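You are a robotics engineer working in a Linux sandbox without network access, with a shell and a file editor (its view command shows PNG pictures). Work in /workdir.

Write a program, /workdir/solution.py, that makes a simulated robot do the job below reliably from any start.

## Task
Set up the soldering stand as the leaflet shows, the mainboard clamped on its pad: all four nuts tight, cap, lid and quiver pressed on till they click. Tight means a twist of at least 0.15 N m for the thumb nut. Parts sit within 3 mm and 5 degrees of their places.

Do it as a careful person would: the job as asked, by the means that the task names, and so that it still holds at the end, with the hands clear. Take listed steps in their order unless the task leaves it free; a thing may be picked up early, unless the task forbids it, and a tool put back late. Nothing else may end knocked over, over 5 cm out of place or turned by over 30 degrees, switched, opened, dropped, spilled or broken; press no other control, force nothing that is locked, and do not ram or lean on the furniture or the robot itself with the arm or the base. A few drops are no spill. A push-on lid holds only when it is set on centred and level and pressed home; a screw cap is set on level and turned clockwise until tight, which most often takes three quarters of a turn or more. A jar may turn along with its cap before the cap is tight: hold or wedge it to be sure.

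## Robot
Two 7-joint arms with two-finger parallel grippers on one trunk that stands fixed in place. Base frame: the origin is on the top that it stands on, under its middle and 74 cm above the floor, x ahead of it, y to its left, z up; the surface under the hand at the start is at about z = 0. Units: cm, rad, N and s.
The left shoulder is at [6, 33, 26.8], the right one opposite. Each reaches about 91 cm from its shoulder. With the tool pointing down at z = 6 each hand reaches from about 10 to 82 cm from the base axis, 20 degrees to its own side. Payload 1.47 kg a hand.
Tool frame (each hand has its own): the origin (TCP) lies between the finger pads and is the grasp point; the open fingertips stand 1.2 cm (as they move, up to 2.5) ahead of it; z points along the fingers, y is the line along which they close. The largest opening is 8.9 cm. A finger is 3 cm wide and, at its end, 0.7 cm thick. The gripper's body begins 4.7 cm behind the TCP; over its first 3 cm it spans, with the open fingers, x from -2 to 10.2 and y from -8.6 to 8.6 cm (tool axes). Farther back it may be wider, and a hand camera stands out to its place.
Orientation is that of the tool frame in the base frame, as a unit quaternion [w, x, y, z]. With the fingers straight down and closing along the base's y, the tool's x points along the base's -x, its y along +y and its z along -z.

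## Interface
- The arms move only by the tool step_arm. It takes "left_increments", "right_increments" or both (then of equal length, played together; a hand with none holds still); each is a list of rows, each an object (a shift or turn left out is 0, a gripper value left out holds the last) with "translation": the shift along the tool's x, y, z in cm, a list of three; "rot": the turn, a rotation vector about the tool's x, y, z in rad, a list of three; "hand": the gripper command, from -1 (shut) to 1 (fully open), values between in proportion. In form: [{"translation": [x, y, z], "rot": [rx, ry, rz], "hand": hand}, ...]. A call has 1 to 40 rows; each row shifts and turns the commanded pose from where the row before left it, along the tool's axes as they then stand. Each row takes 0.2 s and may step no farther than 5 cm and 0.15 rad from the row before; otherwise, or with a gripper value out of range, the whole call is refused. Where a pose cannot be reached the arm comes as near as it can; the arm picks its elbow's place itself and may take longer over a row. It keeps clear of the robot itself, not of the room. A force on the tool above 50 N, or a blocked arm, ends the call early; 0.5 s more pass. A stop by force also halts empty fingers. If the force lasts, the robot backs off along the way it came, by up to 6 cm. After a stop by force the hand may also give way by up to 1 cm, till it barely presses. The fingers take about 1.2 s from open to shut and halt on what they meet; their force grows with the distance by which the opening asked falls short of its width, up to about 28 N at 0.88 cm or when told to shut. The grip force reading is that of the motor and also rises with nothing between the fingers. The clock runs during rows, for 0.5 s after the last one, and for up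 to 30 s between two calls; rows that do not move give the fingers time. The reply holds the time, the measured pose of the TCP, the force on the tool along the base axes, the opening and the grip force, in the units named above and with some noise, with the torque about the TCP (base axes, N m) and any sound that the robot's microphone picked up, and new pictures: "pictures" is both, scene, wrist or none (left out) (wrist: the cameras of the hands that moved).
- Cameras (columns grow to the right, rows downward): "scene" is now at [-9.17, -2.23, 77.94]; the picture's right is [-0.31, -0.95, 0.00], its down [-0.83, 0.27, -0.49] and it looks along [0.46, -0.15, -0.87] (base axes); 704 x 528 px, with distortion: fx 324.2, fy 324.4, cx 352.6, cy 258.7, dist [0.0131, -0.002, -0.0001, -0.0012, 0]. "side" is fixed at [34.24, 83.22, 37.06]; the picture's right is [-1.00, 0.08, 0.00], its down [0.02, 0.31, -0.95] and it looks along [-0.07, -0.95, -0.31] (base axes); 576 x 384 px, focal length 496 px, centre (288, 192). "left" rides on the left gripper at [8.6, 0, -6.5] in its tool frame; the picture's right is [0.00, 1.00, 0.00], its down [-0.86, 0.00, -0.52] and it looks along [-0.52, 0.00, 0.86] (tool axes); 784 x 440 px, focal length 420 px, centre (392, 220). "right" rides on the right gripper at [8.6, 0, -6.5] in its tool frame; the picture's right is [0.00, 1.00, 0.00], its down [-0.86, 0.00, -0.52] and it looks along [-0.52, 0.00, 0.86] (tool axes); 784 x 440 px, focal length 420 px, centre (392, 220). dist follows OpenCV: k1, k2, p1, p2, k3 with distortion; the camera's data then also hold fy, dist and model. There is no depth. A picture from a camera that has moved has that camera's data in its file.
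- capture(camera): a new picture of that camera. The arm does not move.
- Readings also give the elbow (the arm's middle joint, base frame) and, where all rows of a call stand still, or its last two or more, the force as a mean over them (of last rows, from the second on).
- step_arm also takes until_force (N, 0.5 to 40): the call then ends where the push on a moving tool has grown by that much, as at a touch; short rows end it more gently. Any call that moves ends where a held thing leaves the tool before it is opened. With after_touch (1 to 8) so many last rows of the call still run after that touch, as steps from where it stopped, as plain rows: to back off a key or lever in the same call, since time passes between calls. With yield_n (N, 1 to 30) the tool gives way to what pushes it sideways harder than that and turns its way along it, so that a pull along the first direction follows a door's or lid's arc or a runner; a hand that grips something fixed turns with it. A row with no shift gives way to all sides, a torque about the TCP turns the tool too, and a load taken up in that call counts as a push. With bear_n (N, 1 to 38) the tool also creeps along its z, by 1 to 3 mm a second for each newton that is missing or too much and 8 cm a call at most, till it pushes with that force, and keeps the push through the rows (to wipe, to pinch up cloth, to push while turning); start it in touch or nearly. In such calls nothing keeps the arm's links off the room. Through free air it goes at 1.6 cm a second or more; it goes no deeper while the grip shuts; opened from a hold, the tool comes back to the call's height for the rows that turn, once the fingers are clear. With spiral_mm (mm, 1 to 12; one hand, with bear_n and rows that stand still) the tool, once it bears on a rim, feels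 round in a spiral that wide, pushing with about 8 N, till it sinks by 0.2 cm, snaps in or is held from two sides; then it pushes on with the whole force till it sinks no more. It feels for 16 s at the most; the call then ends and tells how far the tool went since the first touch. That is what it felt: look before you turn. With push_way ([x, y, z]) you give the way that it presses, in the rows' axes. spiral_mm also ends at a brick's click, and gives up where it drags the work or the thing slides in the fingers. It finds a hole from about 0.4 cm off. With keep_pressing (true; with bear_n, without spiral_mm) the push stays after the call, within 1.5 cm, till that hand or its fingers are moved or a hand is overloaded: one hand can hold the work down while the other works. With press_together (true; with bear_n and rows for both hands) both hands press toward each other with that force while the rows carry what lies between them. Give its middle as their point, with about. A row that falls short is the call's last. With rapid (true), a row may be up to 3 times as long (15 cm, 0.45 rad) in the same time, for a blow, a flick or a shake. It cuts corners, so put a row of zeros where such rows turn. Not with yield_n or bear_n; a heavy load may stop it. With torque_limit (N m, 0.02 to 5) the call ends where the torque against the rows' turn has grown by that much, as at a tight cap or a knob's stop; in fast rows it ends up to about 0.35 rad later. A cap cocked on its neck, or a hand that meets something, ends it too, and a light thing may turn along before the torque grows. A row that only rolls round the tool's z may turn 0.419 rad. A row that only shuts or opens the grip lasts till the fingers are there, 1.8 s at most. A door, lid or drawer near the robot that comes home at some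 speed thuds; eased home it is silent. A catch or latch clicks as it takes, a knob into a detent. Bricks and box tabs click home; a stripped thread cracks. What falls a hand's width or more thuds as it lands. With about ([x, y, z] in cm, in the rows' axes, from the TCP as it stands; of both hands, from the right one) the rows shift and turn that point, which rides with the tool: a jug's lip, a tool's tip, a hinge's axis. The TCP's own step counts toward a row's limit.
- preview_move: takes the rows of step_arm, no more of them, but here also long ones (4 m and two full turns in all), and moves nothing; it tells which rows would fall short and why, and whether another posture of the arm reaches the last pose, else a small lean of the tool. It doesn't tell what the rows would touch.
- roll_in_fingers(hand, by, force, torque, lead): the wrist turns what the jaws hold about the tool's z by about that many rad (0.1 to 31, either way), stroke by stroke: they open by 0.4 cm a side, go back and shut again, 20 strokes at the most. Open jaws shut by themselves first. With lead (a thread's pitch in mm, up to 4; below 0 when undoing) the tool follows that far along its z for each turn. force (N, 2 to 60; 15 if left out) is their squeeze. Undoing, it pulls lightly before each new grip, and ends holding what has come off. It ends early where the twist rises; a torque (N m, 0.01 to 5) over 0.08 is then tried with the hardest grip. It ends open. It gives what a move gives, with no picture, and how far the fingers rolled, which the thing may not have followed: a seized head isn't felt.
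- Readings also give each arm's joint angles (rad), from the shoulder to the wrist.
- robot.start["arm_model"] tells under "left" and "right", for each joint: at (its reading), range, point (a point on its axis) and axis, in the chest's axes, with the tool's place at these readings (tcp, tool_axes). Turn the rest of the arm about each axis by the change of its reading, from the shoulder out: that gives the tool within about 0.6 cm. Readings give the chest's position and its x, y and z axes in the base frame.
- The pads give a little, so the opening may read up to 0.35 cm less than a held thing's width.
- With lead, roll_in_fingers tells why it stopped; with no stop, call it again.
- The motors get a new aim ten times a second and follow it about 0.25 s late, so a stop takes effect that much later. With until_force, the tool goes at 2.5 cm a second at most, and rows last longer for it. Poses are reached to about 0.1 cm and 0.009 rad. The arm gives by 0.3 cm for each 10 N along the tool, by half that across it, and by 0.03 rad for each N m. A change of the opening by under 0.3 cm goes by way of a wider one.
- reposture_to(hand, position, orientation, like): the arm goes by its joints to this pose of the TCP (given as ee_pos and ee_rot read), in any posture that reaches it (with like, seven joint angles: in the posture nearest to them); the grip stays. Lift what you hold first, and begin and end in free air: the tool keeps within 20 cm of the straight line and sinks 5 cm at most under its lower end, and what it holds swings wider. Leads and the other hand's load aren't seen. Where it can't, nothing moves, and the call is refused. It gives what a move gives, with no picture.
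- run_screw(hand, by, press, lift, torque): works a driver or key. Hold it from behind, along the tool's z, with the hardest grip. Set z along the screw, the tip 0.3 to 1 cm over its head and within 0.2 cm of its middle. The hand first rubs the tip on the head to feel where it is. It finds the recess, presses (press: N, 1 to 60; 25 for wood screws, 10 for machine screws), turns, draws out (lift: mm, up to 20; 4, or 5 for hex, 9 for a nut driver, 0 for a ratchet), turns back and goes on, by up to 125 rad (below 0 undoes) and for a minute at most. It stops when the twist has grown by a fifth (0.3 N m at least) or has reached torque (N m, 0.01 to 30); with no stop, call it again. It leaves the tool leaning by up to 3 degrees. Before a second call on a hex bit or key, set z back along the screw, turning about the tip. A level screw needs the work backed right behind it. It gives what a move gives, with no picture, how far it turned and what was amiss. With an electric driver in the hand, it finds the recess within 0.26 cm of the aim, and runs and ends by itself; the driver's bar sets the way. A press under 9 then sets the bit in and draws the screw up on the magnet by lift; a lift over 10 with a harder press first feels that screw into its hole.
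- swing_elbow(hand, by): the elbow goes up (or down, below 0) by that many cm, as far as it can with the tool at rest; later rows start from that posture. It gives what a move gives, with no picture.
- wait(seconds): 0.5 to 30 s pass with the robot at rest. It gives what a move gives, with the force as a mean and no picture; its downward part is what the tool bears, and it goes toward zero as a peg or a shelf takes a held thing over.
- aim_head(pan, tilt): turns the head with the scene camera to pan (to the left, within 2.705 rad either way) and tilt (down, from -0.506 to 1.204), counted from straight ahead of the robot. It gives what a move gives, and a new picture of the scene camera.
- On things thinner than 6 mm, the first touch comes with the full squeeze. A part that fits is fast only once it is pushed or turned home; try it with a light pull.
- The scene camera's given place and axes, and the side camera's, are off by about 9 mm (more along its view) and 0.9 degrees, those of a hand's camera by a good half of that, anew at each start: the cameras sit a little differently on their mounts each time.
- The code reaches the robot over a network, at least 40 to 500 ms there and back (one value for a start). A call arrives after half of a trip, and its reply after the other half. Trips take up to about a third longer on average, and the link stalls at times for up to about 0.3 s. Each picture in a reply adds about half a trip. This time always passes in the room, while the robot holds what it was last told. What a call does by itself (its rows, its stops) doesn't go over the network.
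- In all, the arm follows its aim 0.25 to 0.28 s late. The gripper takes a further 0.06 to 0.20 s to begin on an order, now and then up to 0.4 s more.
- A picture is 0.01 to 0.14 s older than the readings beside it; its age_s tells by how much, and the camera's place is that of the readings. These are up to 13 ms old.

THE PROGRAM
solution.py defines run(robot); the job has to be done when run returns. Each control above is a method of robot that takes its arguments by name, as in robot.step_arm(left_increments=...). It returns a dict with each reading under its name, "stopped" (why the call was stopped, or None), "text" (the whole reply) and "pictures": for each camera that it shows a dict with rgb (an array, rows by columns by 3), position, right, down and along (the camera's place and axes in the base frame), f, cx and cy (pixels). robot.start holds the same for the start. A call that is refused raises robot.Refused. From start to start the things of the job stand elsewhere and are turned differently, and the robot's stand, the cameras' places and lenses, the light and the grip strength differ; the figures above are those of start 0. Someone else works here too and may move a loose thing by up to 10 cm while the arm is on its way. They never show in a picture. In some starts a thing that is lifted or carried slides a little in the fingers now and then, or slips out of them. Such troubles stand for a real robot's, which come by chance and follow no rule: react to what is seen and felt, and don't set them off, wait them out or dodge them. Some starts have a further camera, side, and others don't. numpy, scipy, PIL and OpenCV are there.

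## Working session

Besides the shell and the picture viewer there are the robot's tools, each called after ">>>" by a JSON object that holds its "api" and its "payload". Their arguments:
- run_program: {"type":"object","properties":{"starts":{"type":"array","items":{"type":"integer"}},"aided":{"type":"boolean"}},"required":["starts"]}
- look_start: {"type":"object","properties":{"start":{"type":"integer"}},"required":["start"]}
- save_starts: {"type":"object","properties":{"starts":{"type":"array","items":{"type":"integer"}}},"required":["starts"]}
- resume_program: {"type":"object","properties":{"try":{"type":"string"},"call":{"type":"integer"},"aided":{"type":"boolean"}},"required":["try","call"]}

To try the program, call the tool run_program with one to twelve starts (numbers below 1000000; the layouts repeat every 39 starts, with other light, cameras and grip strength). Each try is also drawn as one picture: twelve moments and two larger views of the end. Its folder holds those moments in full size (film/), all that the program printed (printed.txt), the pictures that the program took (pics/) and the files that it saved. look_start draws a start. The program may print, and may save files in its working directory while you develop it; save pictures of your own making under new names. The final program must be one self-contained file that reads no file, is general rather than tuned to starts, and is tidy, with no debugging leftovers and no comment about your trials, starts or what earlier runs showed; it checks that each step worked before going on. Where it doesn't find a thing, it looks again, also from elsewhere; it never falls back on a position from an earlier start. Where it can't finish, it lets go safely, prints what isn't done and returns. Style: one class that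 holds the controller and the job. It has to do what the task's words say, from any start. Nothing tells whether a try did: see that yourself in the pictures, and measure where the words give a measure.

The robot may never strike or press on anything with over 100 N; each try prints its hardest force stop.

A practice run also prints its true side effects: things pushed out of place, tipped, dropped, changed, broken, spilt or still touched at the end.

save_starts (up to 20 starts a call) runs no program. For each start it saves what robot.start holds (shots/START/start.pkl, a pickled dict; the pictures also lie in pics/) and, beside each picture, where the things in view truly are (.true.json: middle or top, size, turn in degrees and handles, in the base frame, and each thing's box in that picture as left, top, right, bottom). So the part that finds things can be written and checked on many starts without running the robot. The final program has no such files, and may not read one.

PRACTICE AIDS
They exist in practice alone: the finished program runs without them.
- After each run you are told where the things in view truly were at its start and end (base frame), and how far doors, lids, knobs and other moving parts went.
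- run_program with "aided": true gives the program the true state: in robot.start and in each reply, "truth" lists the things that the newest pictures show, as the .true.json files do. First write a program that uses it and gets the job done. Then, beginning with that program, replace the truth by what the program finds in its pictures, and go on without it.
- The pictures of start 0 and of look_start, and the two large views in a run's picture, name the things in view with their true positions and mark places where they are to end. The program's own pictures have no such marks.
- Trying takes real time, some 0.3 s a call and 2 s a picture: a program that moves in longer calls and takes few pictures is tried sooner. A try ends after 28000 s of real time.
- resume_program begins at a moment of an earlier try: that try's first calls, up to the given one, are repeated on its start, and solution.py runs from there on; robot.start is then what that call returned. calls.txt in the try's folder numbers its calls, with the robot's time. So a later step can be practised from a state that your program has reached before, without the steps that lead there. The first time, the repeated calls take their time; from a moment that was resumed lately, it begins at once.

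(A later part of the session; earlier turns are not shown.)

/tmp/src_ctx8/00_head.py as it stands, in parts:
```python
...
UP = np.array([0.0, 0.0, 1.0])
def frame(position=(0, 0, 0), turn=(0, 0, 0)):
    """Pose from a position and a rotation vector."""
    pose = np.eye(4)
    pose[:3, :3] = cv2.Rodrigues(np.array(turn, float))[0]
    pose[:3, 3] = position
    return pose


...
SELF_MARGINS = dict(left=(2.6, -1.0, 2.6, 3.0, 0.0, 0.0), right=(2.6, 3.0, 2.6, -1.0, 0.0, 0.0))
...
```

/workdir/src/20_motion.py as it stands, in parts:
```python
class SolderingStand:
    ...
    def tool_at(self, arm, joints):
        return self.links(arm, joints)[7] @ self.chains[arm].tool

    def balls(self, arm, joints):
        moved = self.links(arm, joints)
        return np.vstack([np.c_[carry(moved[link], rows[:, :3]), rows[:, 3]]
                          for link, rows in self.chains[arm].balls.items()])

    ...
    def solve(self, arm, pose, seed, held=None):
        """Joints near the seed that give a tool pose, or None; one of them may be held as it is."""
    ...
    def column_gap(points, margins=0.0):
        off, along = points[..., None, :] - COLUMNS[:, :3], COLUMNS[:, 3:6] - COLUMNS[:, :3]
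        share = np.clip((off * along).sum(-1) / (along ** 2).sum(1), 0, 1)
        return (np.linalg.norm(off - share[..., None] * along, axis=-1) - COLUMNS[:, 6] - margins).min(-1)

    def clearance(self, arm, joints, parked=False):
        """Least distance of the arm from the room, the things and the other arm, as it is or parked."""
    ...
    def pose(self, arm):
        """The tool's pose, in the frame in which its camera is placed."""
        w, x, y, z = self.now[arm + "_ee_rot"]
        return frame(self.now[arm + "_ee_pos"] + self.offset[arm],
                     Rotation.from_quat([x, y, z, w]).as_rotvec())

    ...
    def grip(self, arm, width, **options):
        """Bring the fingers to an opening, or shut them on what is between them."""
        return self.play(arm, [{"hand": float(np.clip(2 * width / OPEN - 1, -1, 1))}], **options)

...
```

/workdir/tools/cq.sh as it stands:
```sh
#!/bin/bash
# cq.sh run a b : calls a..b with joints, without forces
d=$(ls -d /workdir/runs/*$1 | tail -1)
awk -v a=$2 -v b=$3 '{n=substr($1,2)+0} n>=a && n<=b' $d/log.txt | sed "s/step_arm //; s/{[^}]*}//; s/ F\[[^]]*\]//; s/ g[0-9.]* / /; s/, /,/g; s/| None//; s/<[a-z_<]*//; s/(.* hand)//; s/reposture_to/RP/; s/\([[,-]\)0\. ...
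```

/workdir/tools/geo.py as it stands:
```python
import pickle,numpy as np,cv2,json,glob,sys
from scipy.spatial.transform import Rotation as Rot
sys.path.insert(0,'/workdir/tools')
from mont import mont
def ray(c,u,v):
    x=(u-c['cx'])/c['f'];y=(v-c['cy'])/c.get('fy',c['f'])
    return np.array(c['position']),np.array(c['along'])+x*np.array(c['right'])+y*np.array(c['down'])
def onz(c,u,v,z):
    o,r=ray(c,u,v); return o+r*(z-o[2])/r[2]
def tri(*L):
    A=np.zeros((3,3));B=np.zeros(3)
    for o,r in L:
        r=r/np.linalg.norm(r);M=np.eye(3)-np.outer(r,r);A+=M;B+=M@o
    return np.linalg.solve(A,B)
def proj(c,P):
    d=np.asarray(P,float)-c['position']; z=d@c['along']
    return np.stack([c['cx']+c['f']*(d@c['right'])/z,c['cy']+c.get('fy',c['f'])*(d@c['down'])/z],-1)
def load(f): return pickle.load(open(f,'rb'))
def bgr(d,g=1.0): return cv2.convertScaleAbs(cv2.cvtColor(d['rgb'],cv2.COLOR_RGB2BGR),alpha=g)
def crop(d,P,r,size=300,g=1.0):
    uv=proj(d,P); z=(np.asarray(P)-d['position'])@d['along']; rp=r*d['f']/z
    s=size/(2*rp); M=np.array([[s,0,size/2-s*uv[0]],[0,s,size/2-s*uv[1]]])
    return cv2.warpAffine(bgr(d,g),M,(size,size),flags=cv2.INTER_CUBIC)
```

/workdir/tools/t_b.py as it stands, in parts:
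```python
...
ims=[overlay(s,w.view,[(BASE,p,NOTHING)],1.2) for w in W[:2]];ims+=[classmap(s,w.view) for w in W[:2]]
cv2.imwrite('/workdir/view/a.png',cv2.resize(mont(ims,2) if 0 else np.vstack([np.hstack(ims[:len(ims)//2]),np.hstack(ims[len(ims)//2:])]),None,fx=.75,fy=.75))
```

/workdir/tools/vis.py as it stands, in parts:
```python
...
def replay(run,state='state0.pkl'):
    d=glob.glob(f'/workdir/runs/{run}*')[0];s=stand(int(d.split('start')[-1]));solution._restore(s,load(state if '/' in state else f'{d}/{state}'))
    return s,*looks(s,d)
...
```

```bash
cd /workdir; python3 tools/lg.py 015_start137 380 1000 "=====|plan|FELL|POSTURE|ODD|locate|FAILED" 50 | cut -c1-175
```

```text
393#182 ===== 1 mainboard
408#188 locate mainboard [22.2 -14.76 1.49] 2 .67
408#188 plan mainboard right direct .2 [-. . 1.7] lean 0 slants [0,0] to [28.2 -35.5 2.] 0 
427#196 POSTURE refused: it found no way there; nothing moved q[.84,-.52,.0,3.01,.0,.66,-.73] LIKE[-.77,-.82,.88,3.04,.81,.89,-2.22] pos[28.1,-35.6,7.2]
439#203 ===== 2 spacer
452#210 locate spacer [44.16 -39.24 .12] 1 .82
452#210 plan spacer right direct 1.02 [.9 . 2.77] lean 0 slants [0,0] to [24.3 -32.7 1.1] 0 
486#226 ===== 3 spacer
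501#234 locate spacer [15.99 -39.17 .11] 1 .79
501#234 plan spacer right direct 3.13 [1.11 . 2.93] lean 20 slants [20,20] to [32.3 -32.7 1.] 0 
536#250 ===== 4 spacer
556#258 locate spacer [15.33 -33.23 .07] 0 .83
556#258 plan spacer right detour 2.66 [1.4 . 2.69] lean 30 slants [30,30] to [33. 10. .1] 0 
594#272 locate spacer [28.03 5.03 .09] 2 .74
594#272 plan spacer right direct .22 [. . 2.77] lean 0 slants [0,0] to [24.2 -38.3 1.] 0 
631#290 ===== 5 spacer
653#298 locate spacer [15.32 -33.26 .11] 1 .8
653#298 plan spacer left detour 3.71 [1.4 . 2.69] lean 30 slants [30,30] to [33. 9. .1] 0 
674#303 ODD approach<travel<seize<attemp None left hand out of reach,approached as far as the arm can: row 3 (row 3: the arm would meet the robot's body; short by 1.3 cm and .
697#311 locate spacer [15.39 -33.29 .18] 0 .78
697#311 plan spacer right detour 5.33 [-1.62 . 2.47] lean 60 slants [60,60] to [32. 10. .1] 0 
714#313 POSTURE None q[-.27,.0,.21,2.25,.1,1.97,-.06] LIKE[.63,.0,-.7,2.25,.1,1.97,-.06] pos[24.7,-31.5,22.3]
720#315 ODD approach<travel<seize<attemp None right hand out of reach,approached as far as the arm can: row 4 (row 4: the arm would meet the robot's body; short by 1.3 cm and 
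742#323 locate spacer [15.34 -33.24 .01] 2 .8
742#323 plan spacer right detour 6.23 [-1.62 . 2.47] lean 60 slants [60,60] to [32. 10. .1] 0 
760#325 POSTURE None q[.5,.0,.05,2.25,-.11,1.98,.08] LIKE[-.33,.01,.87,2.25,-.11,1.98,.08] pos[23.3,-25.8,22.3]
766#327 ODD approach<travel<seize<attemp None right hand out of reach,approached as far as the arm can: row 4 (row 4: the arm would meet the robot's body; short by .9 cm and .
775#332 ODD let_go<seize<attempt<fill<ru stopped in row 4 (right hand): the arm was blocked (hand on the robot's body)
794#340 locate spacer [15.34 -33.24 -.01] 0 .78
794#340 plan spacer left detour 6.3 [-1.62 . 2.47] lean 60 slants [60,60] to [33. 9. .1] 0 
844#358 locate spacer [15.37 -33.32 .15] 1 .76
844#358 plan spacer right detour 7.14 [-1.62 . 2.47] lean 60 slants [60,60] to [32. 10. .1] 0 
864#363 ODD lower<close_on<seize<attempt stopped in row 2 (right hand): the arm was blocked (arm near the robot's body)
866#365 ODD let_go<seize<attempt<fill<ru None right hand out of reach,approached as far as the arm can: row 4 (row 4: the arm would meet the robot's body; short by 1.0 cm and 
886#374 locate spacer [15.29 -33.3 .01] 0 .83
886#374 plan spacer left detour 7.63 [1.4 . 2.69] lean 30 slants [30,30] to [33. 9. .1] 0 
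909#379 ODD approach<travel<seize<attemp None left hand out of reach,approached as far as the arm can: row 3 (row 3: the arm would meet the robot's body; short by 1.4 cm and .
933#387 locate spacer [15.33 -33.26 .09] 1 .78
933#387 plan spacer right detour 8.36 [1.4 . 2.69] lean 30 slants [30,30] to [32. 10. .1] 0 
977#402 locate spacer [15.33 -33.24 .01] 0 .82
977#402 plan spacer left detour 9.67 [-1.66 . 2.32] lean 70 slants [70,70] to [33. 9. .1] 0 
998#407 ODD approach<travel<seize<attemp None left hand out of reach,approached as far as the arm can: row 4 (row 4: the arm would meet the robot's body; short by 2.1 cm and .
998#407 FAILED 5 spacer
998#407 ===== 6 bar
```

```bash
cd /workdir/tools; cat > t_roll.py <<'E'
from vis import *
s,L,view=replay('015_start124','state8.pkl');print(s.chains['right'].limits.round(2).tolist())
def sim(arm,q,turn,step=.2):
    q=np.array(q);pose=s.tool_at(arm,q);out=[]
    for a in np.arange(step,abs(turn)+.01,step):
        q2=s.solve(arm,pose@frame(turn=UP*a*np.sign(turn)),q)
        if q2 is None: out.append(f'none at {a:.1f}');break
        q=q2
    print(q.round(2),round(s.clearance(arm,q,True),1),out)
sim('right',[0.13,-0.57,0.75,3.04,0.66,0.64,2.28],-2.4)
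sim('left',[0.23,0.63,1.02,2.1,-0.76,0.85,-2.8],-2.2)
sim('left',[0.23,0.63,1.02,2.1,-0.76,0.85,-2.8],2.2)
for t in (.4,1,2,-1,-2,-3): sim('right',[1.03,-.96,-1.01,3.09,-1.0,.99,.72],t)
E
python3 t_roll.py; cd ..; tools/cq.sh 015_start119 357 359 140;  tools/cq.sh 015_start119 302 304 140; grep -h -o "joints allow[^/]*" runs/015_start119/calls.txt | head -3; grep -n "joints allow" -r runs/010*/printed.txt | head -2 | cut -c1-200
```

```text
[[-3.0, 3.0], [-1.97, 2.01], [-3.0, 3.0], [-0.0, 3.11], [-3.0, 3.0], [0.1, 3.06], [-3.0, 3.0]]
[ 0.51 -0.48  0.24  3.07  0.21  0.54  0.18] 2.0 []
[ 0.57  0.43  0.63  2.13 -0.42  0.71 -0.83] 6.8 []
[ 0.21  0.66  1.05  2.1  -0.79  0.87 -2.98] 6.8 ['none at 0.4']
[ 0.98 -0.91 -0.95  3.1  -0.95  0.94  1.08] 1.2 []
[ 0.93 -0.87 -0.89  3.11 -0.89  0.89  1.44] 0.9 ['none at 1.0']
[ 0.93 -0.87 -0.89  3.11 -0.89  0.89  1.44] 0.9 ['none at 1.0']
[ 1.13 -1.09 -1.13  3.07 -1.11  1.13 -0.2 ] 1.9 []
[ 1.2  -1.23 -1.21  3.06 -1.2   1.26 -1.15] 2.2 []
[ 1.25 -1.35 -1.26  3.05 -1.26  1.38 -2.11] 1.8 []
#357 t1139.5 r n13 lower  -> [24.16,-18.23,6.04] w2.04 q[.67,-.5,.01,3.06,.02,.59,-.12] | row 6 : TOUCH | 
#358 t1144.1 r n3 insert  -> [24.17,-18.23,6.01] w2.04 q[.67,-.5,.0,3.06,.02,.58,-.14] | row 3 : it sank and bears again,or is held from two
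#359 t1205.3 roll_in_fingers r n0 screw_down  -> [24.2,-18.2,5.64] w3.13 q[.14,-.59,.74,3.04,.66,.65,2.61]  | fingers rolled: 18.85 / stroke
#302 t626.2 l n13 lower  -> [24.17,-12.73,6.03] w2.06 q[1.16,.33,.03,2.14,-.02,.68,-.11] | row 6 : TOUCH | 
#303 t643.7 l n3 insert  -> [24.19,-12.81,5.77] w2.06 q[1.13,.34,.06,2.13,-.04,.69,-.13]  | the left tool went since the first touch: [.01,-
#304 t705.2 roll_in_fingers l n0 screw_down  -> [24.13,-12.68,5.41] w3.12 q[.27,.59,.97,2.1,-.7,.83,-2.82]  | fingers rolled: 18.85 / stroke
```

```bash
cd /workdir; tools/cq.sh 015_start137 258 268 170; python3 tools/lg.py 015_start137 556 594 "" 10 | cut -c1-170;  python3 tools/lg.py 015_start137 933 977 "" 10 | cut -c1-170; tools/cq.sh 015_start137 388 398 150;  tools/cq.sh 015_start137 299 303 260 | tail -3
```

```text
#258 t556.4 r n3 approach  -> [18.24,-25.08,9.21] w8.89 q[.7,-.05,.24,2.68,-.22,1.4,2.98]  | 
#259 t568.9 r n3 rise  -> [22.27,-22.9,14.09] w8.89 q[.67,-.06,.22,2.5,-.25,1.57,2.92]  | 
#260 t573.1 RP r n0 swing  -> [21.85,-33.44,14.04] w8.89 q[-.01,-.51,-.0,2.77,-.01,1.4,-.01]  | 
#261 t574.6 r n4 approach  -> [15.4,-33.07,7.4] w8.89 q[.0,-.62,.0,3.06,.0,1.23,-.0]  | 
#262 t576.5 r n1 grip  -> [16.23,-33.06,7.74] w3.0 q[-.0,-.63,.0,3.05,.0,1.22,.0]  | 
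#263 t577.7 r n7 lower  -> [16.26,-32.96,7.77] w2.79 q[-.0,-.63,.0,3.05,.0,1.22,.0] | row 2 : TOUCH (hand on the robot's body) | 
#264 t578.6 r n1 grip  -> [16.26,-32.96,7.77] w2.79 q[-.0,-.63,.0,3.05,.0,1.22,.0]  | 
#265 t580.3 r n5 let_go  -> [16.06,-32.9,12.25] w2.79 q[.0,-.78,.0,2.98,.0,1.45,.0]  | 
#266 t581.5 r n1 rise  -> [17.75,-32.67,13.98] w2.79 q[.0,-.73,.01,2.9,.01,1.47,.01]  | 
#267 t583.2 r n1 grip  -> [17.75,-32.67,13.97] w8.82 q[.0,-.73,.01,2.9,.01,1.47,.01]  | 
#268 t586.3 RP r n0 swing  -> [26.79,5.33,14.0] w8.82 q[.93,.01,.14,2.3,-.0,.83,-1.87]  | q[.93,.01,.14,2.3,-.0,.83,-1.87] LIKE[1.07,.01,.0,2.3,-.0,.83,-1.87] pos[26.9,5.
556#258 locate spacer [15.33 -33.23 .07] 0 .83
556#258 plan spacer right detour 2.66 [1.4 . 2.69] lean 30 slants [30,30] to [33. 10. .1] 0 
576#262 follow spacer [-.03 .02 -.] .0 .8
953#391 follow spacer [-.05 .01 -.] .0 .79
#388 t945.4 r n3 rise  -> [21.65,-44.43,14.03] w8.83 q[-.71,-.05,-.24,2.49,.24,1.57,-2.93]  | stops so far: 2
#389 t949.6 RP r n0 swing  -> [21.82,-33.32,14.0] w8.83 q[-.02,-.51,.0,2.77,-.01,1.4,-.02]  | stops so far: 2
#390 t951.1 r n4 approach  -> [15.65,-33.17,7.49] w8.83 q[-.02,-.61,.0,3.05,-.0,1.23,-.02]  | stops so far: 2
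#391 t953.1 r n1 grip  -> [16.2,-33.03,7.7] w2.96 q[-.02,-.62,.0,3.04,.0,1.22,-.01]  | stops so far: 2
#392 t954.3 r n7 lower  -> [16.29,-33.16,7.69] w2.85 q[-.02,-.61,.0,3.04,.0,1.22,-.01] | row 2 : TOUCH (hand on the robot's body) | stops so far: 2
#393 t955.2 r n1 grip  -> [16.28,-33.16,7.69] w2.85 q[-.02,-.61,.0,3.04,.0,1.22,-.01]  | stops so far: 2
#394 t956.9 r n5 let_go  -> [16.16,-33.13,12.2] w2.85 q[-.02,-.77,.0,2.97,.0,1.44,-.01]  | stops so far: 2
#395 t958.4 r n1 rise  -> [17.81,-33.01,14.08] w2.85 q[-.01,-.72,.0,2.89,.01,1.48,-.01]  | stops so far: 2
#396 t960.2 r n1 grip  -> [17.84,-33.03,14.1] w8.87 q[-.01,-.72,.0,2.89,.01,1.48,-.01]  | stops so far: 2
#397 t964.4 RP r n0 swing  -> [21.8,-44.54,14.03] w8.87 q[-.84,-.04,-.1,2.48,.25,1.57,-2.93]  | stops so far: 2 / q[-.84,-.04,-.1,2.48,.25,1.57,-2.93]
#398 t965.7 r n3 approach  -> [17.75,-41.55,8.96] w8.87 q[-.86,-.04,-.13,2.68,.22,1.39,-3.0]  | stops so far: 2
#301 t670.5 RP l n0 swing  -> [44.74,-1.08,39.42] w8.89 q[.57,.22,.02,1.3,.26,1.68,-.28]  | 
#302 t673.2 RP l n0 swing  -> [21.69,-33.35,13.96] w8.89 q[1.15,.93,.03,.97,.51,1.35,1.3]  | 
#303 t674.5 l n3 approach  -> [16.42,-33.35,8.61] w8.89 q[1.25,.88,.01,1.2,.56,1.15,1.26]  | left hand out of reach,approached as far as the arm can: row 3 (row 3: the arm would meet the robot's body; short by 1.3 cm and 0.0 rad)
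```

```bash
cd /workdir/tools; grep "^#26[1-3] " ../runs/015_start137/log.txt | sed -E 's/.*(F\[[^]]*\]).*\| (.*) \|(.*)/\1 \2 \3/' | cut -c1-200; cat > t_a.py <<'E'
from vis import *
s,L,view=replay('015_start137','state4.pkl')
q=np.array([0,-.62,0,3.06,0,1.23,0]);T=s.tool_at('right',q);print(T.round(2));b=s.balls('right',q);print(np.c_[b,s.column_gap(b[:,:3],SELF_MARGINS['right'])-b[:,3]].round(1)[-13:])
idx=[i for i,l in enumerate(L) if 550<l['t']<582];print([(i,L[i]['caller'],round(L[i]['t'])) for i in idx])
cv2.imwrite('/workdir/view/a.png',np.hstack([cv2.resize(cv2.convertScaleAbs(view(i).image[...,::-1],alpha=1.3),None,fx=.75,fy=.75) for i in idx[-2:]]))
E
python3 t_a.py
```

```text
F[-0.2, 0.6, -0.8] None  
F[11.9, 0.8, 1.1] None  
F[2.2, 0.0, -0.1] row 2 (right hand): TOUCH (hand on the robot's body)  
[[  0.86  -0.    -0.5   15.38]
 [ -0.    -1.     0.   -33.  ]
 [ -0.5   -0.    -0.86   7.38]
 [  0.     0.     0.     1.  ]]
[[ 21.3 -33.   32.5   7.5   2.2]
 [ 27.6 -33.   28.4   5.5   9.7]
 [ 24.1 -33.   22.3   4.5   5.9]
 [ 21.9 -33.   18.6   4.3   3.7]
 [ 19.7 -33.   14.7   3.8   2. ]
 [ 18.4 -39.3  12.6   2.4   3.6]
 [ 18.4 -26.7  12.6   2.4   3.6]
 [ 19.2 -36.5  13.9   2.5   3.2]
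 [ 19.2 -29.5  13.9   2.5   3.2]
 [ 26.3 -33.    9.1   2.5   9.9]
 [ 25.2 -33.   13.2   2.5   8.8]
 [ 16.6 -37.5   9.5   1.8   1.9]
 [ 16.6 -28.5   9.5   1.8   1.9]]
[(63, 'views_from', 556), (64, 'seize', 576)]
```

View /workdir/view/a.png

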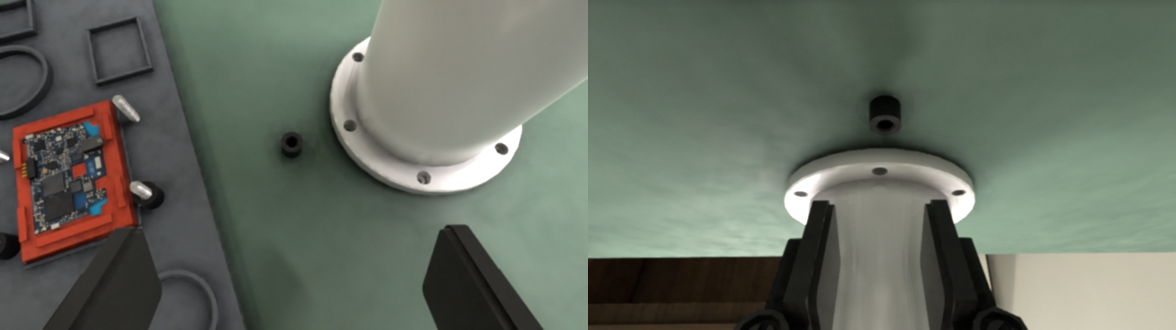

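```bash
cd /workdir
for r in 119 145; do t=$(grep "===== 19" runs/015_start$r/printed.txt | cut -d. -f1); echo "-- $r"; python3 tools/lg.py 015_start$r $t 9999 "plan|FELL|POSTURE|ODD|locate|FAILED|short|hold|follow base|examine iron" 34 | cut -c1-165; done
```

```text
-- 119
2201#725 locate iron [40.24 -52.23 2.06] 90 .75
2201#725 plan iron right direct 2.08 [8.73 . 9.25] lean 50 slants [40,25] to [31.7 -29.1 2.9] 25 
2216#731 hold iron [.47 .01 2.16] change [.03 .01 -.] [. .001 -.] .69
2224#735 hold iron [.47 .01 2.22] change [-. -. .06] [.005 -.003 -.005] .66
2224#735 follow base [-.09 .45 .] .002 .4
2226#736 POSTURE refused: it found no way there; nothing moved q[.12,-.52,.01,2.48,.06,1.61,.11] LIKE[-1.04,-.77,-.01,3.08,1.01,.72,-1.81] pos[27.6,-52.2,14.0]
2252#750 locate base [28.23 -16.9 .04] 0 .7
2265#755 locate iron [68.77 -65.92 1.04] 90 .72
2265#755 plan iron right detour .4 [11.4 . 1.82] lean 90 slants [0,0] to [12. -77.9 .8] 90 
2281#761 hold iron [.19 .01 1.87] change [-.3 .01 .] [-. -. -.001] .68
2310#775 locate iron [12.07 -78.33 .82] 90 .7
2310#775 plan iron right detour .16 [11.4 . 1.92] lean 90 slants [0,0] to [12. -77.9 .8] 90 
2324#781 hold iron [.49 .01 1.9] change [-.02 .01 -.] [. .004 .] .68
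2348#793 locate iron [11.87 -77.85 1.] 92 .58
2348#793 plan iron right detour .51 [11.4 . 2.12] lean 90 slants [2,0] to [12. -77.9 .8] 90 
2363#799 hold iron [.47 -. 2.14] change [. -.01 -.] [-. -. -.003] .67
2388#812 locate iron [11.97 -78.01 .81] 90 .72
2388#812 plan iron right detour .16 [11.4 . 1.92] lean 90 slants [0,0] to [12. -77.9 .8] 90 
2402#818 hold iron [.45 . 1.83] change [-.04 .01 -.] [. .004 .001] .67
2426#830 locate iron [11.85 -77.93 .79] 90 .71
2426#830 plan iron right detour .16 [11.4 . 1.92] lean 90 slants [0,0] to [12. -77.9 .8] 90 
2440#836 hold iron [.48 .01 1.89] change [-.02 .01 -.] [. .003 .003] .69
2464#848 locate iron [11.97 -77.99 .81] 90 .74
2464#848 plan iron right detour .16 [11.4 . 1.92] lean 90 slants [0,0] to [12. -77.9 .8] 90 
2478#854 hold iron [.54 . 1.8] change [-. . -.] [. .004 -.003] .66
2502#866 locate iron [11.89 -77.98 .83] 90 .71
2502#866 plan iron right detour .16 [11.4 . 1.92] lean 90 slants [0,0] to [12. -77.9 .8] 90 
2516#872 hold iron [.5 .01 1.87] change [-.02 .01 -.] [. .003 .004] .68
2527#878 FAILED 19 iron
-- 145
2101#669 locate iron [35.31 -59.29 2.] 90 .75
2101#669 plan iron right direct 2.11 [8.73 . 9.25] lean 50 slants [40,25] to [26.6 -33.9 2.8] 25 
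2118#676 hold iron [.27 .01 2.07] change [.02 .01 -.] [-.003 . .003] .76
2126#680 hold iron [.27 .01 2.11] change [-. . .04] [-.001 -.001 .001] .76
2126#680 follow base [-.05 -.09 -.] -.008 .5
2135#682 ODD lower<insert<bring_in<attemp stopped in row 30 (right T
2135#682  short [-.29 .08 .32] [.0,-.4,-1.3] T
2138#684 follow base [.07 -.02 .01] .009 .67
2138#684 follow base [. -. .] .0 .67
2150#690 examine iron [-.26 .08 -.02] 3.4 .21
2162#694 locate iron [8.2 -41.28 1.92] 90 .23
2240#744 FAILED 19 iron
```

```bash
cd /workdir; ls; wc -l src/*; cat mk.sh; cat ex4.py
```

```text
build.sh
ex1.py
ex2.py
ex3.py
ex4.py
ex5.py
ex6.py
lib0.py
mk.sh
pics
runs
shots
solution.py
src
start0
tools
view
   123 src/00_head.py
   302 src/10_parts.py
   455 src/20_motion.py
   366 src/30_vision.py
   234 src/40_survey.py
   157 src/50_plan.py
   361 src/60_handle.py
    55 src/90_dev.py
  2053 total
#!/bin/bash
# mk.sh tail [state.pkl] [python line] : dev build, maybe with an embedded state
cd /workdir; cat src/90_dev.py $1 > /tmp/tail.py
if [ -n "$2" ]; then python3 -c "
import sys,zlib,base64,pickle
b=open('$2','rb').read();print('STATE=',base64.b64encode(zlib.compress(b)),file=open('/tmp/tail.py','a'));print('resume at call',pickle.loads(b)['call'])"; fi
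echo "$3" >> /tmp/tail.py; ./build.sh /tmp/tail.py; python3 -c "import solution"
def run(robot):
    s=SolderingStand(robot);k=0;G=globals();failed=[]
    try:
        s.cap=s.now['t']+400
        if 'STATE' in G: _restore(s,_pickle.loads(_zlib.decompress(_b64.b64decode(STATE))))
        elif not s.prepare(): s.note('NO BASE');return
        end=s.now['t']+G.get('CAP',2600)
        for k,seat in enumerate(SEATS):
            if any(t.seat is seat for t in s.things) or k<G.get('FIRST',0) or k in G.get('SKIP',()): continue
            if k>G.get('LAST',99): break
            if 8<=k<12 and any(2<=j<8 for j in failed): continue
            _dump(s,f'state{k}.pkl'); s.tag=f'{k} {seat.kind.name}'; s.note('=====',s.tag)
            s.cap=min(end,s.now['t']+(600 if seat.fix=='screw' else 400))
            if not s.fill(seat): s.note('FAILED',s.tag); failed.append(k)
            if len(failed)>1: break
        _dump(s,f'state{k+1}.pkl');s.cap=s.now['t']+400
        if not G.get('NOINSPECT'): s.tag='inspect';s.note('===== inspect');s.inspect()
        for a in ARMS: s.park(a)
        s.note('RESULT undone',[x.kind.name for x in s.empty_seats()],'failed',failed)
    except TimeoutError: s.note('RESULT TIME CAP at',getattr(s,'tag',''),'failed',failed)
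    finally: print(' '*3000)
```

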